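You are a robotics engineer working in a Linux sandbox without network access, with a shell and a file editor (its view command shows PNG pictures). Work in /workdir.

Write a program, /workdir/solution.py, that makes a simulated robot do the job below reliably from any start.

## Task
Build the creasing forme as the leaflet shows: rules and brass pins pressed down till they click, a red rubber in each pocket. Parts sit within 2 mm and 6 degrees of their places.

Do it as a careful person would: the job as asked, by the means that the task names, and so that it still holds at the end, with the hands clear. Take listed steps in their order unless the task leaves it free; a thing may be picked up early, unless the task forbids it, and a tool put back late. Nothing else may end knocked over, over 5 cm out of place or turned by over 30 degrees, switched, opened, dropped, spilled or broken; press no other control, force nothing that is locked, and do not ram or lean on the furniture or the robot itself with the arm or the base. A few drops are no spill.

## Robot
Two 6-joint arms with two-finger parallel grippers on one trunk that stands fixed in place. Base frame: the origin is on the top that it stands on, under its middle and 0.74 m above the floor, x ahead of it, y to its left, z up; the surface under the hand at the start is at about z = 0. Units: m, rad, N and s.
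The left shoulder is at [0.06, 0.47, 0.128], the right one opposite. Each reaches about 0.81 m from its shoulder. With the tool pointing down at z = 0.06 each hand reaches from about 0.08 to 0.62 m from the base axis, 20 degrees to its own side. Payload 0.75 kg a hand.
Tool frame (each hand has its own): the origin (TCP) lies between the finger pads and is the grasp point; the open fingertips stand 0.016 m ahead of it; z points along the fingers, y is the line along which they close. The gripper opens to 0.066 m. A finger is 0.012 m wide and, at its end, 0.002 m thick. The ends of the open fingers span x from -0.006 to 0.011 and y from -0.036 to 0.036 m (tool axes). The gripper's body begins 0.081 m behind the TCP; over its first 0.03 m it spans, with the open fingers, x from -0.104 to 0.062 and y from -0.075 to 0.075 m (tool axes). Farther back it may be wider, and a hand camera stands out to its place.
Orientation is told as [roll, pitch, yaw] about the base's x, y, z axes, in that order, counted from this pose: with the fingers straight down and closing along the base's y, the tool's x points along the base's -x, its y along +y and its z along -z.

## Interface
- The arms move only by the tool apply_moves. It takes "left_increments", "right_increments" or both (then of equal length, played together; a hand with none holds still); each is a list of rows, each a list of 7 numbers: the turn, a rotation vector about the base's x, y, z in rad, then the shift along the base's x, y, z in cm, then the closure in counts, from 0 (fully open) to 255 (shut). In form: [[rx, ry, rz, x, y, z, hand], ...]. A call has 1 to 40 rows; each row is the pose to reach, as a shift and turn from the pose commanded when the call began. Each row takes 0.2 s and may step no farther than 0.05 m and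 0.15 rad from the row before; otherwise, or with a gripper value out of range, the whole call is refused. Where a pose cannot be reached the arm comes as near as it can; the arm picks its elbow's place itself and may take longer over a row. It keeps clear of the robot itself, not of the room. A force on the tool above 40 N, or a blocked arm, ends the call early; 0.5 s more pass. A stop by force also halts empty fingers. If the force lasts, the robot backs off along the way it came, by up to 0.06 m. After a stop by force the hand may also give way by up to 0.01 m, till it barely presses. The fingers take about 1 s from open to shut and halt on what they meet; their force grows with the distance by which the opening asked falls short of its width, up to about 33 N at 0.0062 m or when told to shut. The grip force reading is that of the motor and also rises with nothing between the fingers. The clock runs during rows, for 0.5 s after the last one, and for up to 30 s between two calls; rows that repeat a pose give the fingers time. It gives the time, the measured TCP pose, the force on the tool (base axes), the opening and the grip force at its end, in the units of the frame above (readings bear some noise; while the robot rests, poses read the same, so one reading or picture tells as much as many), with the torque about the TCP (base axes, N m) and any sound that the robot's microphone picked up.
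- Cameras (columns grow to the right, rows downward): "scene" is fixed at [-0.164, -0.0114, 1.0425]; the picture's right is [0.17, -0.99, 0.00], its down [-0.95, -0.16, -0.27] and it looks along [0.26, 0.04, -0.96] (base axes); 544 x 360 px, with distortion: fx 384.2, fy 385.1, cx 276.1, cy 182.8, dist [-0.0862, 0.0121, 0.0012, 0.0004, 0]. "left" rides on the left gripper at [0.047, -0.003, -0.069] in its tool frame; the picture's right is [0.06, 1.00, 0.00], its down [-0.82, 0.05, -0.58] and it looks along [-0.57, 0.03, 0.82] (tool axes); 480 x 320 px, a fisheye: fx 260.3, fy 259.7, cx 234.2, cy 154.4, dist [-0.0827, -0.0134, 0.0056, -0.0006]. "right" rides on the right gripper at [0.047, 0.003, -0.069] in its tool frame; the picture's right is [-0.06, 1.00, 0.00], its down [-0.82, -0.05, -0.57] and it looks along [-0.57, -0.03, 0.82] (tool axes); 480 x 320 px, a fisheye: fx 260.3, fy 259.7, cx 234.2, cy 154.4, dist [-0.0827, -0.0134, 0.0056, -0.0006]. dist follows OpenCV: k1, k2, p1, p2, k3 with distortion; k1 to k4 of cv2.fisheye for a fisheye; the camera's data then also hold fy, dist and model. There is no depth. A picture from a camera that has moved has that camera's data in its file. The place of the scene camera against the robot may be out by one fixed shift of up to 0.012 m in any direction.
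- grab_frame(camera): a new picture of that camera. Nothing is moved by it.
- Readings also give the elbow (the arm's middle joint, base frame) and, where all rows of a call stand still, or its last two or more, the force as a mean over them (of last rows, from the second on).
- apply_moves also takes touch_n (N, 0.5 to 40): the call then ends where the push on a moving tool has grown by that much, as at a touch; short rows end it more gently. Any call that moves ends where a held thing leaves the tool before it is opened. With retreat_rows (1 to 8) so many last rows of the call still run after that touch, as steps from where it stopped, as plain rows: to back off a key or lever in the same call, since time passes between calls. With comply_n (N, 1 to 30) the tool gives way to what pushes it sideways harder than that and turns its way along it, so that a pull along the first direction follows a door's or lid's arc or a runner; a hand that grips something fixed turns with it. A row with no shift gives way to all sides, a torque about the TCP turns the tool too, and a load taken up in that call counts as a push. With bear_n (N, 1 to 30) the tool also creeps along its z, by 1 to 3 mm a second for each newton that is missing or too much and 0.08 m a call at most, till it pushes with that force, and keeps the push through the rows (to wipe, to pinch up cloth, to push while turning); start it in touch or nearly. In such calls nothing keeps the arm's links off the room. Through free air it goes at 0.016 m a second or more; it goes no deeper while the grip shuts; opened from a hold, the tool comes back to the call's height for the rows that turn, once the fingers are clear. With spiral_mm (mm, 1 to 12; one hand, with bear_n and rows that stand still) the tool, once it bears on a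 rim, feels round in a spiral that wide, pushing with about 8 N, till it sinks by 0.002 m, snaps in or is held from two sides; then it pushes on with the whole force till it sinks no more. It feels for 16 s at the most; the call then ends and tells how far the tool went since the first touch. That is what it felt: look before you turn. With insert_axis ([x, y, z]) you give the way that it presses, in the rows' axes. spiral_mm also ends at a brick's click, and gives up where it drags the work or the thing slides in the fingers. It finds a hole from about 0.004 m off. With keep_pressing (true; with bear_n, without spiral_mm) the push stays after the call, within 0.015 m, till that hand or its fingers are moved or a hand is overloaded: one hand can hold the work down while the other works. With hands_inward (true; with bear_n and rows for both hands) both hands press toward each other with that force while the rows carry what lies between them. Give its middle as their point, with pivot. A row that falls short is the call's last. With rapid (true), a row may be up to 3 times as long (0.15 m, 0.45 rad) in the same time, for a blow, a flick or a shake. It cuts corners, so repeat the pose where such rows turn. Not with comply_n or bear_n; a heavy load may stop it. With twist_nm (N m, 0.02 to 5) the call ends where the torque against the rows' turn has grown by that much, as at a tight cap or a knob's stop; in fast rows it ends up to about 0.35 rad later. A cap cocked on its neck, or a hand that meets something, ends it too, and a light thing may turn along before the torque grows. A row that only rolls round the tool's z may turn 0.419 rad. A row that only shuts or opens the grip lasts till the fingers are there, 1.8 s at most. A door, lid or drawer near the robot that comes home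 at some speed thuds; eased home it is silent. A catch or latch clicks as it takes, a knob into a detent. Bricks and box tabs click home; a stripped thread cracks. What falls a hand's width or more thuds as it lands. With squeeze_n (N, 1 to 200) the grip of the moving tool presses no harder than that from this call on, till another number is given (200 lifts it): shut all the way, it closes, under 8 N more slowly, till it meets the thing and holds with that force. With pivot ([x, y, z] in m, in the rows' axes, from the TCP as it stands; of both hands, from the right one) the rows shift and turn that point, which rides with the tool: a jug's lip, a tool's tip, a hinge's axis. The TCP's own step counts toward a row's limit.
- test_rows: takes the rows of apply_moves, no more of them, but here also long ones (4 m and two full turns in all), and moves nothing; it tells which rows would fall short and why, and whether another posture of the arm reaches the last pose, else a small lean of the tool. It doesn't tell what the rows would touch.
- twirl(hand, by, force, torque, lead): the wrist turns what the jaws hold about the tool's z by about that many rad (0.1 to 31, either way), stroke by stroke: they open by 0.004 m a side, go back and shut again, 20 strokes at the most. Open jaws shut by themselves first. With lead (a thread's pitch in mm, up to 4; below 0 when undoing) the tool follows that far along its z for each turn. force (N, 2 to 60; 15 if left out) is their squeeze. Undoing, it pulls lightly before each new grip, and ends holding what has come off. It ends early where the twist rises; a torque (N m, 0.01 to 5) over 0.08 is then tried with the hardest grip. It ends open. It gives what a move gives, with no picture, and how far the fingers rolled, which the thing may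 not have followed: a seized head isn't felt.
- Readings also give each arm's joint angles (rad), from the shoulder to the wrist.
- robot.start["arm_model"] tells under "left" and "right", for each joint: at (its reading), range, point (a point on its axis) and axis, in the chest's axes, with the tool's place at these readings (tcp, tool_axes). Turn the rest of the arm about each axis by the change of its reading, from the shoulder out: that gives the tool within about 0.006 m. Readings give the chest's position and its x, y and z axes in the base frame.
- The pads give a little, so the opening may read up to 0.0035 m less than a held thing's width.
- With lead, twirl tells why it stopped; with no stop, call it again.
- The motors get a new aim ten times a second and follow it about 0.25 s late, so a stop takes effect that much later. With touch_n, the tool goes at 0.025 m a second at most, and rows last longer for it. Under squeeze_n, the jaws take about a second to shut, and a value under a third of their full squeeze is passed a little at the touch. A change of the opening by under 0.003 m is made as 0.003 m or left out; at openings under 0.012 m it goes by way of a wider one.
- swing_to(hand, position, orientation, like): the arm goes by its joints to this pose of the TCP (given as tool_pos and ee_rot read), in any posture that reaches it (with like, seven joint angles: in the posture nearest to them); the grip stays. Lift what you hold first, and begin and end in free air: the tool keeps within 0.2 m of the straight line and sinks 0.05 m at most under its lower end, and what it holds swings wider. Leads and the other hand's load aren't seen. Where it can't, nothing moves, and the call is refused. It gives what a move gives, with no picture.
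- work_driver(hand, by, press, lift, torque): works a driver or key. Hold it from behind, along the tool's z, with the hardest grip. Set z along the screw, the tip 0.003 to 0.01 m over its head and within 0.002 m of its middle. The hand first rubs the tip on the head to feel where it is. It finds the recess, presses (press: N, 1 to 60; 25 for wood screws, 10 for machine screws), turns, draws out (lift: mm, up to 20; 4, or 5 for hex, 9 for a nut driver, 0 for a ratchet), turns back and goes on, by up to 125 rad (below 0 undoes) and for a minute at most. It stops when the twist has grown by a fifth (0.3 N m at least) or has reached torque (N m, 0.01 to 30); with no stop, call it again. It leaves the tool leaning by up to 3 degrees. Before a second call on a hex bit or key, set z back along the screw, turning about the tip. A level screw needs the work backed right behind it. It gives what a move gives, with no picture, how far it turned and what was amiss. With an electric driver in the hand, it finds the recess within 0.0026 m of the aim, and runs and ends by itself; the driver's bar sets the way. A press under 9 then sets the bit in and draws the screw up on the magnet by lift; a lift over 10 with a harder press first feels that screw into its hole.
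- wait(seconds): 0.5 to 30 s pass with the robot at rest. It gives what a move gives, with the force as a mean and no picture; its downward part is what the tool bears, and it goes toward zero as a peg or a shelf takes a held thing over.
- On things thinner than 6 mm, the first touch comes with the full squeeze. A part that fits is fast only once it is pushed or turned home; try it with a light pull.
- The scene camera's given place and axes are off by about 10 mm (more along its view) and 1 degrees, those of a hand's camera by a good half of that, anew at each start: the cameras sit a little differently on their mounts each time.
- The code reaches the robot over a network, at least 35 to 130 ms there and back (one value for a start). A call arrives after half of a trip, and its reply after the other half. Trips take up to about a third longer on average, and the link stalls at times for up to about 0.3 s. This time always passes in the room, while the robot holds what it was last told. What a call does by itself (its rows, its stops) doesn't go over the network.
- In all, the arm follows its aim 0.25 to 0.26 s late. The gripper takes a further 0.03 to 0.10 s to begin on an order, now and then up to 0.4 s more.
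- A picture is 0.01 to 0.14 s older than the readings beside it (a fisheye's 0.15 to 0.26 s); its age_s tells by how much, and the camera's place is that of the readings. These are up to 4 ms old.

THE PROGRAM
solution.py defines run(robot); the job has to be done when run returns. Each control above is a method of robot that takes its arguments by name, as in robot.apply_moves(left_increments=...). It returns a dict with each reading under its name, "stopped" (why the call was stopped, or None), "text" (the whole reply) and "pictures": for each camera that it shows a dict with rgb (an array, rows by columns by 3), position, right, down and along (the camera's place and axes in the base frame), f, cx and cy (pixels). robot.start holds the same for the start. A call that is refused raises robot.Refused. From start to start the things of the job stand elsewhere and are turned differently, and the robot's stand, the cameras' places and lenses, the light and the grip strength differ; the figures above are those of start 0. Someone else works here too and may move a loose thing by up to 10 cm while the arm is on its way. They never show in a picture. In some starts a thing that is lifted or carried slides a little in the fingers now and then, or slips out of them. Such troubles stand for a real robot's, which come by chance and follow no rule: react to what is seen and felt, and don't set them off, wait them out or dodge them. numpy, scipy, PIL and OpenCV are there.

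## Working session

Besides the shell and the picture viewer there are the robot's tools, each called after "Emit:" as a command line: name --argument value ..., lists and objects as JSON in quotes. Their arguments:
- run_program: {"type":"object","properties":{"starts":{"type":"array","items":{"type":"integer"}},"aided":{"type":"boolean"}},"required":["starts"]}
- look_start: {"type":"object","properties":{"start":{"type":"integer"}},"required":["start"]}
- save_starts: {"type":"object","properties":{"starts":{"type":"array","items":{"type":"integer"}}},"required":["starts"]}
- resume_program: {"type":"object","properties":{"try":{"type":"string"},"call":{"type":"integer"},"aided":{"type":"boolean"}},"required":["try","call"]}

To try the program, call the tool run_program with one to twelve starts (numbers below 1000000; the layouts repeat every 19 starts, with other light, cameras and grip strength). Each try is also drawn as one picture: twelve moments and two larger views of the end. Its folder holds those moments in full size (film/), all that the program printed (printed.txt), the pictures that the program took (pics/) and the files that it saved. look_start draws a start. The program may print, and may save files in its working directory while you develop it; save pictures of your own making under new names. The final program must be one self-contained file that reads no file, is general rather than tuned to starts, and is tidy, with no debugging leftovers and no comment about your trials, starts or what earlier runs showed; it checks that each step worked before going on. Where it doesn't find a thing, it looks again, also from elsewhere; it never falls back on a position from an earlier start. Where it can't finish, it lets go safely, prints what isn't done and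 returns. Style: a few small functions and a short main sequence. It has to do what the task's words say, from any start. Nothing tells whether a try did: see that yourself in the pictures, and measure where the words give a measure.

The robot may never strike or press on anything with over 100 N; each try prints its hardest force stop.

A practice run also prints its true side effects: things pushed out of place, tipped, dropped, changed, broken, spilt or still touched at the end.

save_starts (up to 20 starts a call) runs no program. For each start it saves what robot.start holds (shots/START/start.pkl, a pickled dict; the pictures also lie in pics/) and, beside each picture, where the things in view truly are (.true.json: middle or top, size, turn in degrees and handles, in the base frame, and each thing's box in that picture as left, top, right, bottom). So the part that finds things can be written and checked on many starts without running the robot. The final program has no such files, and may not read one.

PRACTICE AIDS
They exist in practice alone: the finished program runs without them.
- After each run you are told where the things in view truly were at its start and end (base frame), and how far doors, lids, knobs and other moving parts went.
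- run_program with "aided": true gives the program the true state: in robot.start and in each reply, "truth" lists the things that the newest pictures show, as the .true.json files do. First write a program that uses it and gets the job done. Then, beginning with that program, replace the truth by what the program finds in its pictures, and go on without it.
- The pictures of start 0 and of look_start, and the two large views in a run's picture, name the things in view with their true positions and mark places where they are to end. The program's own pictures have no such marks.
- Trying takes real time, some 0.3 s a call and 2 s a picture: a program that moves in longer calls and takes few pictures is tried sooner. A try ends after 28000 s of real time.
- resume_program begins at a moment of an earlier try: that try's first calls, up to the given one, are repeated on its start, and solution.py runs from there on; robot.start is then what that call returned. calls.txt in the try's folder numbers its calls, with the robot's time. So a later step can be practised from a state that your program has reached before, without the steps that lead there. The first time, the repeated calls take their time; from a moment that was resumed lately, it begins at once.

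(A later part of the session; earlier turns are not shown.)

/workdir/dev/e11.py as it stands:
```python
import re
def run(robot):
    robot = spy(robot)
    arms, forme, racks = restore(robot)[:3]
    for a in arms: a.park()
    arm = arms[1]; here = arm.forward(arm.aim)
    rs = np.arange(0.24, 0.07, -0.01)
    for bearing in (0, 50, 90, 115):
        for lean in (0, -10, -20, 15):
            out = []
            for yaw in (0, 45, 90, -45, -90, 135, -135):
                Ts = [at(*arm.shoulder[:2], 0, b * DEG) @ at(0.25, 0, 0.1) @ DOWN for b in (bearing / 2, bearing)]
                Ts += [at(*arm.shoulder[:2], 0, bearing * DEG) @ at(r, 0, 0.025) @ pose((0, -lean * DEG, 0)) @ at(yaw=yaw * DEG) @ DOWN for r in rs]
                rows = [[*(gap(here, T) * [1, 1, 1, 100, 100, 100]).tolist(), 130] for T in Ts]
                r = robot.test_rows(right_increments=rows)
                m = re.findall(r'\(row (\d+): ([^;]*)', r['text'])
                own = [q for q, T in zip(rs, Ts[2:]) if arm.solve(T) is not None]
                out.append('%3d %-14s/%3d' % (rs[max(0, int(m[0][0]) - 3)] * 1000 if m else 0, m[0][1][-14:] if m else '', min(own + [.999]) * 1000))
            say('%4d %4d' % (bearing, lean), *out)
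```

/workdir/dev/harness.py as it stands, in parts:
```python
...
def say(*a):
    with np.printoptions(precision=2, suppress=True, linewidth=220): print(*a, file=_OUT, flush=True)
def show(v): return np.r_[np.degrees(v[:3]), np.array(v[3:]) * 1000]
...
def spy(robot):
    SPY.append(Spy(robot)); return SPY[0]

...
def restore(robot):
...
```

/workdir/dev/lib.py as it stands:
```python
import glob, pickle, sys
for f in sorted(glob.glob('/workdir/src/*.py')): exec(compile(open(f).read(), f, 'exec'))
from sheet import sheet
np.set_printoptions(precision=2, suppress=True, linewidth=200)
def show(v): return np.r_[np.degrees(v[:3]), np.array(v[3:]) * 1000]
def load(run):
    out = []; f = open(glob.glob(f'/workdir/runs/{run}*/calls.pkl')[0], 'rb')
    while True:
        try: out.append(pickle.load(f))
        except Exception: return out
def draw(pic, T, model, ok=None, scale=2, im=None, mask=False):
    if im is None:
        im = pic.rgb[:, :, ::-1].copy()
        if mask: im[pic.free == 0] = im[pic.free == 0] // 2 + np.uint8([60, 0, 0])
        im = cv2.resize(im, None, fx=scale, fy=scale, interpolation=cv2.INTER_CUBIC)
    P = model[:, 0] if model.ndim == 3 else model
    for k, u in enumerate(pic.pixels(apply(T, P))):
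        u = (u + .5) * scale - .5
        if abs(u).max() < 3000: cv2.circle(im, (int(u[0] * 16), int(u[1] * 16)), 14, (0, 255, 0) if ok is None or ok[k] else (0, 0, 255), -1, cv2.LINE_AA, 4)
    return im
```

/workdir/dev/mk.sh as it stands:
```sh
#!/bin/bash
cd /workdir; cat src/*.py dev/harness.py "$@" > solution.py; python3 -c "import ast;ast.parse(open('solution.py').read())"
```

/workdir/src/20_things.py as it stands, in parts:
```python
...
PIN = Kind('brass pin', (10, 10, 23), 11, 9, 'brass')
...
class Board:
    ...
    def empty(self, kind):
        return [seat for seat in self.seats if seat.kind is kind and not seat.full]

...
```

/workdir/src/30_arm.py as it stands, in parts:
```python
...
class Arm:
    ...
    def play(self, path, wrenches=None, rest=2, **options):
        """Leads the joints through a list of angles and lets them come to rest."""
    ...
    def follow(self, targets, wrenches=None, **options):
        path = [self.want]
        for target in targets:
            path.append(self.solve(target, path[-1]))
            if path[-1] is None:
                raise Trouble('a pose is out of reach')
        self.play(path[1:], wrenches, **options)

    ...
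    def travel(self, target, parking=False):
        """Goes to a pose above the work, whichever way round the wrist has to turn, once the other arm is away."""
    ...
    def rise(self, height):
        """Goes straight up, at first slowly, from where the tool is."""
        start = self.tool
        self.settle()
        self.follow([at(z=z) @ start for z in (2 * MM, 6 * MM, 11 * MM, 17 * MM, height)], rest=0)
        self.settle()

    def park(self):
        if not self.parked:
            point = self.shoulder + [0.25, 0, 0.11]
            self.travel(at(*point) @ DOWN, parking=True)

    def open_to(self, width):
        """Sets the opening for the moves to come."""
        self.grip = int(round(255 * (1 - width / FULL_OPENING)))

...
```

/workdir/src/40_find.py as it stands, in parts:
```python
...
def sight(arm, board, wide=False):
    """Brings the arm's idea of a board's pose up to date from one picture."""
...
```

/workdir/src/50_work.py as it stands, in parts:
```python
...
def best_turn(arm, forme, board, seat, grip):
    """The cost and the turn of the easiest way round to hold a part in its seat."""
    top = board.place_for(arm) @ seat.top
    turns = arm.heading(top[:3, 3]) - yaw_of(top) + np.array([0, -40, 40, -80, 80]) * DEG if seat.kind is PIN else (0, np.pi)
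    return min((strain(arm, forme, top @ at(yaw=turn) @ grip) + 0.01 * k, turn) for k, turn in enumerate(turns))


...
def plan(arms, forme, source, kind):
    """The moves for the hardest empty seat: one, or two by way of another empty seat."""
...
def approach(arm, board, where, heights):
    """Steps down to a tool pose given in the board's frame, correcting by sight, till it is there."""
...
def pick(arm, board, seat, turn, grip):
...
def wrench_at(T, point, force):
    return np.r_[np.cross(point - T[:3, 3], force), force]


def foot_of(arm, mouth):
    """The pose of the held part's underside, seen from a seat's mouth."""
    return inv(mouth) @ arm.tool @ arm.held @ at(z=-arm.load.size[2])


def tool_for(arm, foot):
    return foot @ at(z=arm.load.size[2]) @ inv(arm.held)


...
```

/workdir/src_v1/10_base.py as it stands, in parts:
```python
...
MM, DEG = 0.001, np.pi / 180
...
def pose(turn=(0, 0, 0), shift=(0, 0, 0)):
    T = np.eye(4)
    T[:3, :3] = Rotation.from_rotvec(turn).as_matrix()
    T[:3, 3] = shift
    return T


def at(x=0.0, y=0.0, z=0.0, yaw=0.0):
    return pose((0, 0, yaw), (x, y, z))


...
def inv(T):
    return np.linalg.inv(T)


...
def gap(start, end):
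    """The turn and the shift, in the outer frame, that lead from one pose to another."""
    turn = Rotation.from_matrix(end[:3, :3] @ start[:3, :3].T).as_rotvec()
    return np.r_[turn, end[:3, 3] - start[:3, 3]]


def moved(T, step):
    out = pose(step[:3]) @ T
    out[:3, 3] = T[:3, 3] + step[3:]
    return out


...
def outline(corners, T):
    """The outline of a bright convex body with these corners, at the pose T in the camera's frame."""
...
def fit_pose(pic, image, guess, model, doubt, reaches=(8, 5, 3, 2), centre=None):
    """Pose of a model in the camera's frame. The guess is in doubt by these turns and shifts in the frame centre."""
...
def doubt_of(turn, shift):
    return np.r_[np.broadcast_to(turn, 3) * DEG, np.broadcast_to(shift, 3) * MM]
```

```bash
cd /workdir && grep -v '^      sight' runs/019_start0/out.txt | cut -c1-200
```

```text
  pick brass pin [ 0.15  0.1  -0.07  0.34 -0.15 -0.32] opening 0.0086
  hold 21 [ 0.   -1.91  0.   -0.17  0.    0.34]
seat [119.  18.] start [-0.05  0.11 -0.01 -0.08  0.42  0.76]
   z 0 [0.42 0.01 0.39] [ 0.11 -0.06 -0.08  0.47 -0.18  0.88] [6.1, -22.3, -2.7] snap
   z -1.5 [ 0.69 -0.01  0.27] [ 0.03 -0.3  -0.07  0.57 -0.51 -0.38] [-3.4, 11.6, 2.7] snap
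   z -3 [ 0.47 -0.01 -0.92] [ 0.02 -0.22 -0.08  0.61 -0.51 -0.41] [-2.1, 9.9, 6.5] snap
  hold 17 [ 0.    1.73 -0.    0.15  0.01 -0.16]
seat [100. -88.] start [-0.02  0.01  0.27 -0.03 -0.43  1.6 ]
   z 0 [ 0.34  0.21 -0.68] [ 0.17  0.03 -0.21  0.45  0.46 -0.28] [-3.7, 17.8, 0.1] snap
   z -1.5 [ 0.32  0.26 -1.75] [ 0.23 -0.02 -0.32  0.48  0.51 -0.68] [0.7, -1.9, 4.5] snap
   z -3 [ 0.36  0.4  -2.  ] [ 0.14 -0.02 -0.29  0.41  0.15 -1.51] [0.2, -1.2, 5.9] snap
   z -5 [ 0.78 -0.76 -4.75] [ 0.1  -0.04 -0.24  0.85 -0.12 -4.07] [0.4, -3.3, 4.9] snap
   z -7 [ 1.42 -0.34 -5.06] [ 0.2  -0.09 -0.25  0.86 -0.15 -5.02] [0.3, -2.9, 7.7] snap
  hold 23 [0.   0.84 0.   0.07 0.   0.22]
seat [-85. -88.] start [ 0.17 -0.15  0.26  0.09  0.21  1.51]
   z 0 [-0.03 -0.2  -0.23] [ 0.25  0.05 -0.27 -0.26 -0.36 -0.77] [-0.7, 2.9, 3.5] snap
   z -1.5 [-0.2   0.54 -1.96] [ 0.34  0.04 -0.21  0.02 -0.1  -2.02] [0.8, -1.4, 6.1] snap
   z -3 [-0.1   0.53 -2.94] [ 0.32  0.09 -0.23  0.01 -0.06 -2.86] [-0.9, 0.1, 6.1] snap
   z -5 [ 0.35  0.27 -3.62] [ 0.31  0.09 -0.28  0.01 -0.05 -4.08] [-0.3, 0.6, 8.5] snap
   z -7 [ 0.48  0.26 -5.58] [ 0.3   0.02 -0.29  0.08 -0.06 -6.12] [-0.6, 2.0, 10.5] snap
  hold 21 [ 0.   -2.09 -0.   -0.18  0.    0.11]
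seat [119.  18.] start [-0.03 -0.12 -0.18  0.32 -0.08  3.66]
   z 0 [ 0.67 -0.13 -0.17] [-0.15 -0.07  0.16  0.99 -0.26  0.33] [0.9, -1.1, 8.6] snap
   z -1.5 [ 1.91 -0.14 -0.04] [-0.12 -0.33  0.16  2.07 -0.26  0.3 ] [2.9, -7.8, 10.0] snap
   z -3 [ 2.78 -0.14  0.24] [-0.14 -0.49  0.17  2.49 -0.21  0.27] [3.4, -8.2, 11.6] snap
  hold 18 [ 0.    4.12 -0.    0.32  0.   -0.41]
seat [100. -88.] start [ 0.13 -0.   -0.12 -0.29 -0.6   1.14]
   z 0 [ 0.52 -0.79 -0.96] [-0.07 -0.13 -0.02  0.68 -0.16  0.4 ] [-3.4, 17.0, 0.2] snap
   z -1.5 [ 0.91 -0.43 -2.44] [-0.26  0.05 -0.07  0.43 -0.16 -1.79] [-0.6, 2.8, 4.3] snap
   z -3 [ 1.05 -0.54 -2.38] [-0.27 -0.02 -0.03  0.76 -0.15 -2.  ] [-1.2, 6.0, 5.9] snap
   z -5 [ 1.8   0.07 -3.16] [-0.2  -0.14 -0.08  1.45  0.23 -2.13] [1.2, -2.7, 8.1] snap
  hold 25 [0.   2.43 0.   0.22 0.   0.45]
seat [-85. -88.] start [-0.25 -0.07  0.02  0.38  0.03  2.22]
   z 0 [ 0.37 -0.46  0.27] [ 0.24 -0.31  0.    0.09 -0.77 -0.28] [-0.3, 0.8, 4.2] snap
   z -1.5 [-0.67 -0.43 -1.12] [ 0.17 -0.23  0.01 -0.1  -0.62 -0.72] [-0.7, 3.1, 8.5] snap
   z -3 [ 0.05  0.28 -2.44] [ 0.17 -0.11  0.08  0.1  -0.02 -2.34] [-0.1, 0.2, 6.9] snap
   z -5 [ 0.23  0.17 -3.67] [ 0.25 -0.13  0.1   0.33 -0.06 -4.15] [1.0, 1.9, 8.3] snap
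   z -7 [ 0.31  0.14 -5.54] [ 0.33 -0.11  0.07  0.28 -0.07 -5.98] [0.3, 2.6, 9.9] snap
  hold 25 [-0.    0.39 -0.    0.03 -0.    0.29]
seat [119.  18.] start [ 0.07 -0.18 -0.24  0.23 -0.22  2.65]
   z 0 [-0.08  1.27  0.24] [-0.06  0.17  0.1  -0.63  0.47 -0.18] [-1.7, 6.0, 4.0] snap
   z -1.5 [-0.08  1.27  0.24] [-0.06  0.19  0.08 -0.57  0.38 -0.25] [-2.0, 11.2, 4.5] snap
   z -3 [ 0.2   0.06 -2.37] [-0.04  0.23  0.06 -0.32 -0.2  -2.87] [-1.2, 4.8, 3.8] snap
   z -5 [-0.02  0.06 -2.93] [-0.04  0.25  0.02 -0.23 -0.18 -3.4 ] [-0.2, -1.2, 6.5] snap
   z -7 [ 0.71  0.05 -2.84] [-0.03  0.15  0.02 -0.21 -0.2  -4.12] [-0.4, -0.7, 7.8] snap
  hold 27 [-0.   -0.9  -0.   -0.08 -0.   -0.48]
seat [100. -88.] start [-0.07 -0.32  0.2   0.28  0.06  1.95]
   z 0 [-0.15  0.75  1.61] [ 0.35 -0.12 -0.14 -0.07  0.45  0.96] [-1.5, 6.7, 2.7] snap
   z -1.5 [ 0.48  0.34 -0.75] [ 0.37 -0.03 -0.19  0.03 -0.2  -1.21] [1.0, -2.0, 5.6] snap
   z -3 [ 0.88  0.65 -1.07] [ 0.44 -0.15 -0.1   0.65 -0.11 -1.84] [1.7, -1.7, 5.2] snap
   z -5 [ 1.53 -0.62 -2.65] [ 0.43 -0.17 -0.18  1.12 -0.14 -3.13] [0.8, -0.2, 4.9] snap
   z -7 [ 1.82  0.02 -3.58] [ 0.48 -0.16 -0.22  0.97 -0.17 -4.26] [0.8, -0.1, 7.0] snap
  hold 25 [ 0.   -1.47  0.   -0.13  0.01  0.15]
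seat [-85. -88.] start [-0.    0.03 -0.57 -0.13 -0.46  2.49]
   z 0 [-0.9  -0.73 -0.41] [-0.   -0.07  0.53  0.21 -1.34  0.49] [1.8, 0.2, 5.9] snap
   z -1.5 [ 0.48 -0.78 -0.19] [-0.08 -0.28  0.49  1.1  -1.4  -0.18] [1.1, -0.4, 10.6] snap
   z -3 [ 0.93 -0.8  -0.16] [-0.08 -0.37  0.49  1.34 -1.37 -0.24] [0.6, 1.2, 11.7] snap
```

```bash
cd /workdir && cat > dev/e13.py <<'EOF'
def pin_hold(arm, pic):
    guess = inv(arm.camera) @ arm.held
    centre = guess @ at(z=-5 * MM)
    T = guess
    for reach in ((10, 5, 3), (3, 2)):
        fit = fit_pose(pic, pic.brass, T, outline(PIN.corners, T), doubt_of((0.01, 8, 0.01), (0.05, 0.05, 3)), reach, centre); T = fit.pose
    say('  hold', fit.hits.sum(), show(gap(at(), inv(guess) @ T)))
    arm.held = arm.camera @ T
def pin_height(arm, pic, forme, mouth):
    fits = []
    for h in (11, 15, 19, 23):
        T = inv(pic.pose) @ forme.pose[arm] @ mouth @ at(z=h * MM); m = outline(PIN.corners, T); m = m[m[:, 0, 2] > -2 * MM]
        f = fit_pose(pic, pic.brass, T, m, doubt_of(.01, (.05, .05, 3)), (5, 3, 2), T); fits.append((f.hits.sum(), h + 1000 * (inv(T) @ f.pose)[2, 3]))
    return np.array(fits).ravel()
SW = np.array([[-1.2, 2, 1, 0, 0], [-1.2, 0, 1, 0, 0], [-0.8, -1, 1, 0, -.3], [0, -1.3, 1, .2, -.5], [.7, -1.5, 1, .6, -.5], [.7, -1.6, .6, .6, -.7], [.3, -1.8, .2, .3, -1], [0, -2, 0, 0, -1.5]])
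def run(robot):
    robot = spy(robot)
    arms, forme, racks = restore(robot)[:3]
    for a in arms: a.park()
    m = plan(arms, forme, racks[0], PIN)[0]; arm = m.arm
    pick(arm, m.source, m.seat, m.turn, m.grip)
    for rep in range(4):
      for seat in forme.empty(PIN):
        turn = best_turn(arm, forme, forme, seat, inv(arm.held))[1]
        mouth = seat.pose @ at(yaw=turn)
        arm.travel(forme.pose[arm] @ tool_for(arm, mouth @ at(z=30 * MM)))
        pin_hold(arm, sight(arm, forme, wide=True))
        sg = 1 if rep < 2 else -1
        c = np.array([0, 4.2 * MM * sg, 0])
        W = [tool_for(arm, mouth @ pose((-sg * 6 * DEG * s[2], 0, 0), c + np.array([0, sg * s[0], s[1]]) * MM) @ at(*-c)) for s in SW]
        miss = approach(arm, forme, W[0], (10, 3, 0))
        fr = forme.pose[arm] @ mouth; Ts = [forme.pose[arm] @ w for w in W[1:]]
        arm.follow(Ts, [wrench_at(T, fr[:3, 3], fr[:3, :3] @ [0, sg * s[3], s[4]]) for T, s in zip(Ts, SW[1:])])
        sight(arm, forme)
        foot = show(gap(at(), foot_of(arm, forme.pose[arm] @ mouth)))
        say('seat', seat.pose[:2, 3] * 1000, 'miss', show(miss)[3:], 'foot', foot)
        if foot[5] < -0.9:
            arm.follow([forme.pose[arm] @ tool_for(arm, mouth @ at(z=foot[5] * MM))], rest=0)
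            arm.open_to(16 * MM); arm.play([], rest=3)
            load, arm.load = arm.load, None
            say('   dropped', pin_height(arm, sight(arm, forme), forme, mouth), arm.reply.get('heard'))
            where = mouth @ at(z=14 * MM) @ m.grip
            approach(arm, forme, where, (0,))
            arm.open_to(0); arm.play([])
            arm.load, arm.held = load, inv(arm.tool) @ forme.pose[arm] @ mouth @ at(z=13 * MM)
            arm.held = moved(inv(m.grip), gap(inv(m.grip), arm.held) * [0, 1, 0, 1, 0, 1])
        arm.rise(35 * MM)
EOF
dev/mk.sh dev/st.py dev/e13.py
```

```text
(no output)
```

Emit:
resume_program --try "015_start0" --call 415 --aided true

```text
start 0: the program crashed; ended at 572 s after 127 calls; force stops 0; side effects: none; picture: runs/020_start0/film.png
truly, at the start (base frame, m): ejection rubber middle [0.04, -0.094, 0.009], turned -118.0 degrees; ejection rubber middle [0.039, -0.155, 0.009], turned -115.0 degrees; ejection rubber middle [-0.01, -0.278, 0.009], turned -51.0 degrees; ejection rubber middle [-0.005, -0.334, 0.009], turned -84.0 degrees; long creasing rule middle [0.297, 0.363, 0.022], turned -99.0 degrees; long creasing rule middle [0.292, 0.327, 0.022], turned -99.0 degrees; long creasing rule middle [0.286, 0.291, 0.022], turned -99.0 degrees; long creasing rule middle [0.281, 0.256, 0.022], turned -99.0 degrees; medium creasing rule middle [0.209, -0.238, 0.022], turned -108.0 degrees; medium creasing rule middle [0.243, -0.25, 0.022], turned -108.0 degrees; medium creasing rule middle [0.277, -0.261, 0.022], turned -108.0 degrees; medium creasing rule middle [0.312, -0.272, 0.022], turned -108.0 degrees; short creasing rule middle [0.186, -0.309, 0.022], turned -108.0 degrees; short creasing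 rule middle [0.22, -0.32, 0.022], turned -108.0 degrees; short creasing rule middle [0.254, -0.331, 0.022], turned -108.0 degrees; short creasing rule middle [0.289, -0.342, 0.022], turned -108.0 degrees
truly, at the end (base frame, m): ejection rubber middle [-0.011, -0.144, 0.009], turned -107.0 degrees; ejection rubber middle [0.039, -0.155, 0.009], turned -115.0 degrees; ejection rubber middle [-0.01, -0.278, 0.009], turned -51.0 degrees; ejection rubber middle [-0.005, -0.334, 0.009], turned -84.0 degrees; long creasing rule middle [0.175, 0.01, 0.017], turned -90.0 degrees; long creasing rule middle [0.175, -0.05, 0.017], turned -90.0 degrees; long creasing rule middle [0.175, 0.05, 0.023], turned -90.0 degrees; long creasing rule middle [0.175, 0.11, 0.017], turned -90.0 degrees; medium creasing rule middle [0.09, -0.02, 0.017], turned -90.0 degrees; medium creasing rule middle [0.26, 0.08, 0.017], turned -90.0 degrees; medium creasing rule middle [0.222, 0.08, 0.017], turned -90.0 degrees; medium creasing rule middle [0.128, -0.02, 0.017], turned 90.0 degrees; short creasing rule middle [0.222, 0.03, 0.017], turned -90.0 degrees; short creasing rule middle [0.222, -0.07, 0.017], turned -90.0 degrees; short creasing rule middle [0.128, -0.07, 0.017], turned -90.0 degrees; brass lay pin middle [0.087, 0.084, 0.022], turned 173.0 degrees
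Traceback (most recent call last):
  File "solution.py", line 1112, in run
    arm.rise(35 * MM)
    ~~~~~~~~^^^^^^^^^
  File "solution.py", line 466, in rise
    self.follow([at(z=z) @ start for z in (2 * MM, 6 * MM, 11 * MM, 17 * MM, height)], rest=0)
    ~~~~~~~~~~~^^^^^^^^^^^^^^^^^^^^^^^^^^^^^^^^^^^^^^^^^^^^^^^^^^^^^^^^^^^^^^^^^^^^^^^^^^^^^^^
  File "solution.py", line 433, in follow
    self.play(path[1:], wrenches, **options)
    ~~~~~~~~~^^^^^^^^^^^^^^^^^^^^^^^^^^^^^^^
  File "solution.py", line 425, in play
    raise Trouble(self.reply['stopped'] or 'the arm fell short')
<run_path>.Trouble: stopped in row 3 (left hand): the held thing left the tool; the commanded pose is now the measured one
```

```bash
cd /workdir && grep -v '^      sight' runs/020_start0/out.txt | cut -c1-200
```

```text
  pick brass pin [-0.1  -0.18  0.09 -0.27 -0.06 -0.37] opening 0.0086
  hold 21 [-0.   -1.33 -0.   -0.11 -0.    0.71]
seat [119.  18.] miss [0.62 0.14 0.95] foot [-0.34 -0.09  0.16 -0.03  0.01 -2.21]
   dropped [ 9.   13.01  6.   14.22 14.   20.67 14.   20.68] None
  hold 6 [ 0.   -1.82  0.   -0.16  0.    0.58]
seat [100. -88.] miss [ 0.59  0.26 -0.37] foot [ 0.15  0.53  0.01 -2.14  0.4  -4.82]
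   dropped [ 3.   12.16  6.   14.02  7.   20.88  8.   21.2 ] None
  hold 8 [-0.   -7.75  0.   -0.66 -0.   -0.32]
seat [-85. -88.] miss [-0.3  -0.09  0.85] foot [-0.05  0.56  0.11 -2.21  0.13 -6.09]
   dropped [ 4.   11.69  2.   14.15  3.   19.28  2.   22.37] None
  hold 4 [ 0.    5.1  -0.    0.38  0.   -2.22]
seat [119.  18.] miss [-0.72 -0.04  0.76] foot [-0.29  0.22 -0.15 -1.52  0.17 -3.5 ]
   dropped [ 1.   11.63  0.   15.    0.   19.    0.   23.  ] None
  hold 1 [ 0.   -1.26  0.   -0.1   0.    0.69]
seat [100. -88.] miss [-0.37 -0.28 -0.2 ] foot [-0.17  0.13 -0.1  -0.37 -0.27 -4.26]
   dropped [ 0.   11.    1.   14.64  4.   18.28  4.   21.77] None
  hold 2 [-0.    0.25 -0.    0.02 -0.    0.  ]
seat [-85. -88.] miss [0.25 0.11 0.14] foot [-0.12  0.4   0.2  -1.74  0.35 -4.25]
   dropped [ 1.   11.95  2.   14.82  1.   17.86  1.   22.66] None
    * 572.4 stopped in row 3 (left hand): the held thing left the tool; the commanded pose is now the measured one
```

```bash
cd /workdir && python3 - <<'EOF'
import sys; sys.path.insert(0,'/workdir/dev')
from lib import *
L=[x for x in load('018') if x[0]!='note']
for i,(n,k,r) in enumerate(L):
    if n=='apply_moves' and 'out of reach' in r['text']:
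        p=[x for x in L[:i] if x[0]=='apply_moves'][-1][2]
        print(i,len(k['right_increments']),'from',p['right_tool_pos'],p['right_ee_rot'],'to',r['right_tool_pos'],r['right_ee_rot'],np.array(r['right_joint angles']))
        print(np.array(k['right_increments'])[[5,9,11,-1]])
EOF
sed -i 's/for bearing in (0, 50, 90, 115):/for bearing, zz in ((0, .07), (115, .07), (0, .12), (115, .12)):/; s/at(r, 0, 0.025)/at(r, 0, zz)/; s/for lean in (0, -10, -20, 15)/for lean in (0, -15, -30)/; s/(0, 45, 90, -45, -90, 135, -135)/(0, 45, -45, -90, -110, -135, -170)/' dev/e11.py; dev/mk.sh dev/st.py dev/e11.py
```

```text
206 14 from [-0.0093, -0.3302, 0.151] [0.036, 0.204, 2.007] to [-0.0039, -0.3335, 0.0736] [0.054, -0.015, 3.122] [ 1.96 -0.55  0.    2.61  0.04  1.12 -1.18]
[[  0.05   0.11   0.47  -1.26   3.26  -3.24 139.  ]
 [  0.11   0.18   0.95  -0.     0.77  -6.71 139.  ]
 [  0.13   0.19   1.2    0.72  -0.73  -8.45 139.  ]
 [  0.13   0.19   1.2    0.72  -0.73  -8.45 139.  ]]
212 14 from [-0.0101, -0.329, 0.1506] [0.038, 0.201, 2.012] to [-0.0039, -0.3354, 0.0735] [0.038, 0.164, 3.133] [ 2.17 -0.48  0.    2.58 -0.12  1.17 -0.91]
[[  0.04   0.02   0.47  -1.26   3.11  -3.2  139.  ]
 [  0.04   0.02   0.97   0.03   0.49  -6.62 139.  ]
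 [  0.03   0.02   1.22   0.77  -1.01  -8.33 139.  ]
 [  0.03   0.02   1.22   0.77  -1.01  -8.33 139.  ]]
218 19 from [-0.01, -0.3303, 0.1509] [0.038, 0.2, 2.009] to [-0.0041, -0.3344, 0.0732] [-0.049, 0.033, 0.232] [ 1.96 -0.55  0.    2.62  0.04  1.12  1.71]
[[  0.06  -0.08  -0.65  -1.06   2.73  -3.06 139.  ]
 [  0.1   -0.1   -1.03  -0.94   2.71  -4.39 139.  ]
 [  0.12  -0.12  -1.28  -0.44   1.72  -5.55 139.  ]
 [  0.12  -0.15  -1.92   0.79  -0.77  -8.46 139.  ]]
```

Emit:
resume_program --try "015_start0" --call 415 --aided true

```text
start 0: the program ran to its end; ended at 460 s after 85 calls; force stops 0; side effects: none; picture: runs/021_start0/film.png
truly, at the start (base frame, m): ejection rubber middle [0.04, -0.094, 0.009], turned -118.0 degrees; ejection rubber middle [0.039, -0.155, 0.009], turned -115.0 degrees; ejection rubber middle [-0.01, -0.278, 0.009], turned -51.0 degrees; ejection rubber middle [-0.005, -0.334, 0.009], turned -84.0 degrees; long creasing rule middle [0.297, 0.363, 0.022], turned -99.0 degrees; long creasing rule middle [0.292, 0.327, 0.022], turned -99.0 degrees; long creasing rule middle [0.286, 0.291, 0.022], turned -99.0 degrees; long creasing rule middle [0.281, 0.256, 0.022], turned -99.0 degrees; medium creasing rule middle [0.209, -0.238, 0.022], turned -108.0 degrees; medium creasing rule middle [0.243, -0.25, 0.022], turned -108.0 degrees; medium creasing rule middle [0.277, -0.261, 0.022], turned -108.0 degrees; medium creasing rule middle [0.312, -0.272, 0.022], turned -108.0 degrees; short creasing rule middle [0.186, -0.309, 0.022], turned -108.0 degrees; short creasing rule middle [0.22, -0.32, 0.022], turned -108.0 degrees; short creasing rule middle [0.254, -0.331, 0.022], turned -108.0 degrees;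 short creasing rule middle [0.289, -0.342, 0.022], turned -108.0 degrees
truly, at the end (base frame, m): ejection rubber middle [0.04, -0.094, 0.009], turned -118.0 degrees; ejection rubber middle [0.039, -0.155, 0.009], turned -115.0 degrees; ejection rubber middle [-0.01, -0.278, 0.009], turned -51.0 degrees; ejection rubber middle [-0.005, -0.334, 0.009], turned -84.0 degrees; long creasing rule middle [0.175, 0.01, 0.017], turned -90.0 degrees; long creasing rule middle [0.175, -0.05, 0.017], turned -90.0 degrees; long creasing rule middle [0.175, 0.05, 0.023], turned -90.0 degrees; long creasing rule middle [0.175, 0.11, 0.017], turned -90.0 degrees; medium creasing rule middle [0.09, -0.02, 0.017], turned -90.0 degrees; medium creasing rule middle [0.26, 0.08, 0.017], turned -90.0 degrees; medium creasing rule middle [0.222, 0.08, 0.017], turned -90.0 degrees; medium creasing rule middle [0.128, -0.02, 0.017], turned 90.0 degrees; short creasing rule middle [0.128, 0.03, 0.017], turned -90.0 degrees; short creasing rule middle [0.222, 0.03, 0.017], turned -90.0 degrees; short creasing rule middle [0.222, -0.07, 0.017], turned -90.0 degrees; short creasing rule middle [0.128, -0.07, 0.017], turned -90.0 degrees
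```

```bash
cd /workdir && cat runs/021_start0/out.txt
```

```text
   0    0 119 e robot's body/ 79 119 e robot's body/ 79 129 e robot's body/ 79 119 e robot's body/ 79 129 e robot's body/ 79 119 e robot's body/ 79 119 e robot's body/ 79
   0  -15 119 e robot's body/ 79 119 e robot's body/ 79 119 e robot's body/ 79 119 e robot's body/ 79 119 e robot's body/ 79 119 e robot's body/ 79 109 e robot's body/ 79
   0  -30 119 e robot's body/ 79 119 e robot's body/ 79 119 e robot's body/ 79 119 e robot's body/ 79 119 e robot's body/ 79 109 e robot's body/ 79 109 e robot's body/ 79
 115    0 119 e robot's body/ 79 129 e robot's body/ 79 129 e robot's body/ 79 129 e robot's body/ 79 129 e robot's body/ 79 129 e robot's body/ 79 119 e robot's body/ 79
 115  -15 119 e robot's body/ 79 129 e robot's body/ 79 129 e robot's body/ 79 119 e robot's body/ 79 129 e robot's body/ 79 129 e robot's body/ 79 119 e robot's body/ 79
 115  -30 119 e robot's body/ 79 129 e robot's body/ 79 129 e robot's body/ 79 119 e robot's body/ 79 119 e robot's body/ 79 119 e robot's body/ 79 119 e robot's body/ 79
   0    0   0               / 79   0               / 79   0               / 79   0               / 79   0               / 79   0               / 79   0               / 79
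   0  -15   0               / 79   0               / 79   0               / 79   0               / 79   0               / 79   0               / 79   0               / 79
   0  -30   0               / 79   0               / 79   0               / 79   0               / 79   0               / 79   0               / 79   0               / 79
 115    0   0               / 79   0               / 79   0               / 79   0               / 79   0               / 79   0               / 79   0               / 79
 115  -15   0               / 79   0               / 79   0               / 79   0               / 79   0               / 79   0               / 79   0               / 79
 115  -30   0               / 79   0               / 79   0               / 79   0               / 79   0               / 79   0               / 79   0               / 79
```

```bash
cd /workdir && ls && wc -l src/* && cat src/10_base.py src/20_things.py
```

```text
dev
pics
runs
shots
solution.py
src
src_v1
start0
v
  195 src/10_base.py
  106 src/20_things.py
  186 src/30_arm.py
  201 src/40_find.py
  237 src/50_work.py
   85 src/60_main.py
 1010 total
"""Builds the creasing forme: long, medium and short rules, then rubbers, then brass pins."""
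from collections import namedtuple
from itertools import product

import cv2
import numpy as np
from scipy import ndimage
from scipy.optimize import least_squares
from scipy.spatial.transform import Rotation

MM, DEG = 0.001, np.pi / 180


class Trouble(Exception):
    """A step did not work out."""


# ---------------------------------------------------------------- poses (4 x 4 matrices)

def pose(turn=(0, 0, 0), shift=(0, 0, 0)):
    T = np.eye(4)
    T[:3, :3] = Rotation.from_rotvec(turn).as_matrix()
    T[:3, 3] = shift
    return T


def at(x=0.0, y=0.0, z=0.0, yaw=0.0):
    return pose((0, 0, yaw), (x, y, z))


def from_axes(axes, origin):
    u, _, v = np.linalg.svd(np.array(axes, float).T)
    T = at(*origin)
    T[:3, :3] = u @ v
    return T


def inv(T):
    return np.linalg.inv(T)


def apply(T, points):
    return np.asarray(points) @ T[:3, :3].T + T[:3, 3]


def gap(start, end):
    """The turn and the shift, in the outer frame, that lead from one pose to another."""
    turn = Rotation.from_matrix(end[:3, :3] @ start[:3, :3].T).as_rotvec()
    return np.r_[turn, end[:3, 3] - start[:3, 3]]


def moved(T, step):
    out = pose(step[:3]) @ T
    out[:3, 3] = T[:3, 3] + step[3:]
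    return out


def yaw_of(T):
    return np.arctan2(T[1, 0], T[0, 0])


def unit(v):
    return v / (np.linalg.norm(v, axis=-1, keepdims=True) + 1e-12)


DOWN = pose((0, np.pi, 0))


# ---------------------------------------------------------------- pictures

class Picture:
    def __init__(self, data):
        self.rgb = data['rgb']
        self.pose = from_axes([data['right'], data['down'], data['along']], data['position'])
        self.focal = np.array([data['f'], data.get('fy', data['f'])])
        self.centre = np.array([data['cx'], data['cy']])
        self.dist = np.array(data.get('dist', np.zeros(5)), float)
        self.fisheye = data.get('model') == 'fisheye'
        linear = cv2.GaussianBlur((self.rgb.astype(np.float32) / 255) ** 2.2, (0, 0), 0.6)
        self.light = linear[..., 0]
        self.warmth, self.redness, self.brass = (linear @ np.float32(mix) for mix in ([1, 0, -1], [1, -1.6, 0], [1, 0, -3.5]))
        self.free = np.ones(self.rgb.shape[:2], np.uint8)

    def pixels(self, points):
        """Where points, given in the camera's frame, appear."""
        k = self.dist
        if self.fisheye:
            r = np.hypot(points[..., 0], points[..., 1]) + 1e-12
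            t = np.minimum(np.arctan2(r, points[..., 2]), 1.5)
            flat = points[..., :2] * (t * np.polyval([*k[3::-1], 1], t * t) / r)[..., None]
        else:
            x, y = np.moveaxis(points[..., :2] / np.maximum(points[..., 2:], 1e-3), -1, 0)
            r2 = np.minimum(x * x + y * y, 2)
            gain = np.polyval([k[4], k[1], k[0], 1], r2)
            flat = np.stack([x * gain + 2 * k[2] * x * y + k[3] * (r2 + 2 * x * x),
                             y * gain + 2 * k[3] * x * y + k[2] * (r2 + 2 * y * y)], -1)
        return flat * self.focal + self.centre

    def ground(self, pixel, height):
        """The point at this height that a pixel shows."""
        ray = np.r_[(pixel - self.centre) / self.focal, 1]
        for _ in range(30):
            ray[:2] += (pixel - self.pixels(ray)) / self.focal
        ray = self.pose[:3, :3] @ ray
        return self.pose[:3, 3] + ray * (height - self.pose[2, 3]) / min(ray[2], -1e-3)

    def sample(self, image, pixels, outside=0.0):
        return ndimage.map_coordinates(image, [pixels[..., 1], pixels[..., 0]], order=1, cval=outside)

    def hide(self, pixels, margin=4):
        outline = [np.int32(np.clip(pixels, -2000, 2000))]
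        cv2.fillPoly(self.free, outline, 0)
        cv2.polylines(self.free, outline, True, 0, 2 * margin)


# ---------------------------------------------------------------- fitting edge models
# An edge model is an array of samples: a point, the edge's direction, and the way to its brighter side.

def edge(a, b, brighter, step=3 * MM, trim=1 * MM):
    a, b = np.array(a, float), np.array(b, float)
    length = np.linalg.norm(b - a)
    count = max(1, int((length - 2 * trim) / step))
    along = trim + (np.arange(count) + 0.5) / count * (length - 2 * trim)
    return np.array([[a + unit(b - a) * s, unit(b - a), brighter] for s in along])


def rectangle(T, length, width, sign=1, step=3 * MM):
    """The rim of a dark patch in the plane z = 0 of T, or with sign -1 of a bright one."""
    corners = apply(T, np.array([[1, -1, 0], [1, 1, 0], [-1, 1, 0], [-1, -1, 0]]) * [length / 2, width / 2, 0])
    return np.vstack([edge(a, b, sign * np.cross(unit(b - a), T[:3, 2]), step)
                      for a, b in zip(corners, np.roll(corners, -1, 0))])


def circle(T, radius, sign=1):
    angles = np.arange(20) * np.pi / 10
    out = np.c_[np.cos(angles), np.sin(angles), 0 * angles] @ T[:3, :3].T
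    return np.stack([T[:3, 3] + radius * out, np.cross(T[:3, 2], out), sign * out], 1)


def outline(corners, T):
    """The outline of a bright convex body with these corners, at the pose T in the camera's frame."""
    seen = apply(T, corners)
    hull = corners[cv2.convexHull(np.float32(seen[:, :2] / seen[:, 2:]), returnPoints=False)[:, 0]]
    eye, parts = inv(T)[:3, 3], []
    for a, b in zip(hull, np.roll(hull, -1, 0)):
        across = unit(np.cross(b - a, a - eye))
        parts.append(edge(a, b, across * np.sign(across @ (corners.mean(0) - a)), 1 * MM, 0.1 * np.linalg.norm(b - a)))
    return np.vstack(parts)


def find_edges(pic, image, T, model, reach, contrast=0.012):
    """Searches across each sample for a step up in the image; gives its place, normal, and what was in view and found."""
    points = apply(T, model[:, 0])
    here = pic.pixels(points)
    along, bright = (pic.pixels(points + 1e-4 * model[:, k] @ T[:3, :3].T) - here for k in (1, 2))
    along = unit(along)
    normal = np.c_[-along[:, 1], along[:, 0]]
    normal *= np.sign((normal * bright).sum(1))[:, None]
    offsets = np.arange(-reach - 1, reach + 1.1, 0.5)
    line = here[:, None] + normal[:, None] * offsets[:, None]
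    profile = sum(pic.sample(image, line + k * along[:, None], np.nan) for k in (-1, 0, 1)) / 3
    slope, offsets = np.nan_to_num(profile[:, 2:] - profile[:, :-2]), offsets[1:-1]
    peak = (slope[:, 1:-1] >= slope[:, :-2]) & (slope[:, 1:-1] >= slope[:, 2:])
    best = 1 + np.argmax(peak * slope[:, 1:-1] * np.exp(-0.5 * (offsets[1:-1] / reach) ** 2), 1)
    a, b, c = (slope[np.arange(len(best)), best + k] for k in (-1, 0, 1))
    found = here + normal * (offsets[best] + np.clip(0.25 * (a - c) / (a - 2 * b + c - 1e-9), -0.25, 0.25))[:, None]
    in_view = pic.sample(pic.free, here) > 0
    return found, normal, in_view, in_view & (b >= a) & (b >= c) & (b > contrast) & (pic.sample(pic.free, found) > 0)


Fit = namedtuple('Fit', 'pose hits share')


def fit_pose(pic, image, guess, model, doubt, reaches=(8, 5, 3, 2), centre=None):
    """Pose of a model in the camera's frame. The guess is in doubt by these turns and shifts in the frame centre."""
    T, total = guess, np.zeros(6)
    centre = at(z=0.1) if centre is None else centre
    prior = np.diag(1 / np.array(doubt) ** 2)
    for reach in reaches:
        found, normal, in_view, good = find_edges(pic, image, T, model, reach)
        for _ in range(4):
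            points = apply(T, model[:, 0])
            here = pic.pixels(points)
            miss = ((here - found) * normal).sum(1)
            slope = np.stack([((pic.pixels(points + 1e-6 * e) - here) * normal).sum(1) / 1e-6 for e in centre[:3, :3].T], 1)
            J = np.c_[np.cross(apply(inv(centre), points), slope), slope]
            weight = good / (1 + (miss / (0.35 * reach)) ** 2) ** 2 / reach
            step = -np.linalg.solve(J.T @ (J * weight[:, None]) + prior, J.T @ (weight * miss) + prior @ total)
            T, total = centre @ pose(step[:3], step[3:]) @ inv(centre) @ T, total + step
    hits = good & (abs(miss) < 1)
    return Fit(T, hits, hits.sum() / max(in_view.sum(), 40))


def doubt_of(turn, shift):
    return np.r_[np.broadcast_to(turn, 3) * DEG, np.broadcast_to(shift, 3) * MM]


# ---------------------------------------------------------------- the things, as the leaflet and the racks have them

class Kind:
    """A kind of part. Its own frame has the origin in the middle of its top and x along its length."""

    def __init__(self, name, size, proud, grip_depth, channel):
        self.name, self.channel = name, channel
        self.size, self.proud, self.grip_depth = np.array(size) * MM, proud * MM, grip_depth * MM
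        self.corners = np.array([[x, y, z] for x in (-0.5, 0.5) for y in (-0.5, 0.5) for z in (0, -1)]) * self.size


LONG, MEDIUM, SHORT = RULES = [Kind(name + ' rule', (length, 3, 23), 11, 9, 'warmth')
                               for name, length in (('long', 84), ('medium', 54), ('short', 34))]
RUBBER = Kind('rubber', (28, 16, 18), 13, 8, 'redness')
PIN = Kind('brass pin', (10, 10, 23), 11, 9, 'brass')
PIN.corners = np.array([[r * np.cos(a), r * np.sin(a), -z] for a in np.arange(24) * np.pi / 12
                        for r, z in ((4.2, 0), (5, 0.8), (5, 22.2), (4.2, 23))]) * MM
BOARD_TOP, RACK_PROUD = 18 * MM, 14.4 * MM


class Seat:
    """A slot, pocket or hole: its middle on the board's top, with x along its length."""

    def __init__(self, kind, x, y, yaw=0, proud=None, full=False):
        self.kind, self.pose, self.full = kind, at(x * MM, y * MM, 0, yaw * DEG), full
        self.top = self.pose @ at(z=kind.proud if proud is None else proud)


class Board:
    """The forme or a rack. Each arm keeps its own idea of where the board's top lies."""

    def __init__(self, name, size, seats, fixed=False):
        self.name, self.size, self.seats, self.fixed, self.pose = name, np.array(size) * MM, seats, fixed, {}

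    def empty(self, kind):
        return [seat for seat in self.seats if seat.kind is kind and not seat.full]

    def place_for(self, arm):
        return self.pose.get(arm, next(iter(self.pose.values())))

    def model(self):
        parts = [rectangle(at(), *self.size, sign=-1, step=4 * MM)]
        for seat in self.seats:
            length, width, _ = seat.kind.size
            play = 0.9 * MM if seat.kind is RUBBER else 0.4 * MM
            if seat.full and seat.kind in RULES:
                parts.append(rectangle(seat.top, length, width - 0.4 * MM))
            elif not seat.full:
                parts.append(circle(seat.pose, width / 2) if seat.kind is PIN else rectangle(seat.pose, length + play, width + play))
        return np.vstack(parts)

    def fit(self, pic, guess, doubt, reaches):
        return fit_pose(pic, pic.warmth, guess, self.model(), doubt, reaches)


class LooseRubber(Board):
    """A rubber that stands on the top: a board with one seat."""

    def __init__(self):
        super().__init__('rubber', (28, 16), [Seat(RUBBER, 0, 0, proud=0, full=True)])

    def fit(self, pic, guess, doubt, reaches):
        return fit_outline(pic, RUBBER, guess, doubt * [0.2, 0.2, 4, 1, 1, 0.3], reaches)


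def fit_outline(pic, kind, guess, doubt, reaches):
    for reach in (reaches, reaches[-2:]):
        fit = fit_pose(pic, getattr(pic, kind.channel), guess, outline(kind.corners, guess), doubt, reach, guess)
        guess = fit.pose
    return fit


def make_boards():
    forme = Board('forme', (270, 216),
                  [Seat(LONG, x, 0, 90) for x in (60, 0, -40, -100)]
                  + [Seat(MEDIUM, x, y) for x, y in ((-70, 85), (-70, 47), (30, -85), (30, -47))]
                  + [Seat(SHORT, x, y) for x in (-20, 80) for y in (47, -47)]
                  + [Seat(RUBBER, x, 0, 90) for x in (-70, -20, 30, 80)]
                  + [Seat(PIN, x, y) for x, y in ((119, 18), (100, -88), (-85, -88))], fixed=True)
    rows = (-54, -18, 18, 54)
    long_rack = Board('rack of long rules', (149, 149), [Seat(LONG, x, 22, 90, RACK_PROUD, True) for x in rows]
                      + [Seat(PIN, x, -54, 0, RACK_PROUD, True) for x in (-45, 0, 45)])
    short_rack = Board('rack of short rules', (149, 149),
                       [Seat(kind, x, y, 0, RACK_PROUD, True) for kind, x in ((MEDIUM, -32), (SHORT, 42)) for y in rows])
    return forme, [long_rack, short_rack]


# Outer, end and inner edge of a finger (tool frame, y from its pad), each with the way off the finger.
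FINGER = np.array([[[6.3, 2.2, 15], [11.45, 14.45, -12], [0, 1000, 0]],
                   [[5, -0.2, 16], [-4, -0.1, 16.35], [0, -1000, 0]],
                   [[-5.6, 0.3, 12], [-22.9, 5.15, -35], [0, -1000, 0]]]) * MM
FINGERTIP = 16 * MM
HAND = np.array([[x, y, -81] for x in (-104, 62) for y in (-75, 75)]) * MM


def finger_model(opening):
    return np.vstack([edge((a + [0, opening / 2, 0]) * mirror, (b + [0, opening / 2, 0]) * mirror, off * mirror, 1 * MM, 0)
                      for mirror in np.array([[1, 1, 1], [1, -1, 1]]) for a, b, off in FINGER])


def finger_outline(opening, side):
    corners = np.array([[16, 90, -26], [16, 25, -25], [6.3, 0, 17], [-5, 0, 17], [-40, 9, -70], [-40, 90, -70]]) * MM
    corners = (corners + [0, opening / 2, 0]) * [1, side, 1]
    return np.vstack([np.linspace(a, b, 8) for a, b in zip(corners, np.roll(corners, -1, 0))])
```

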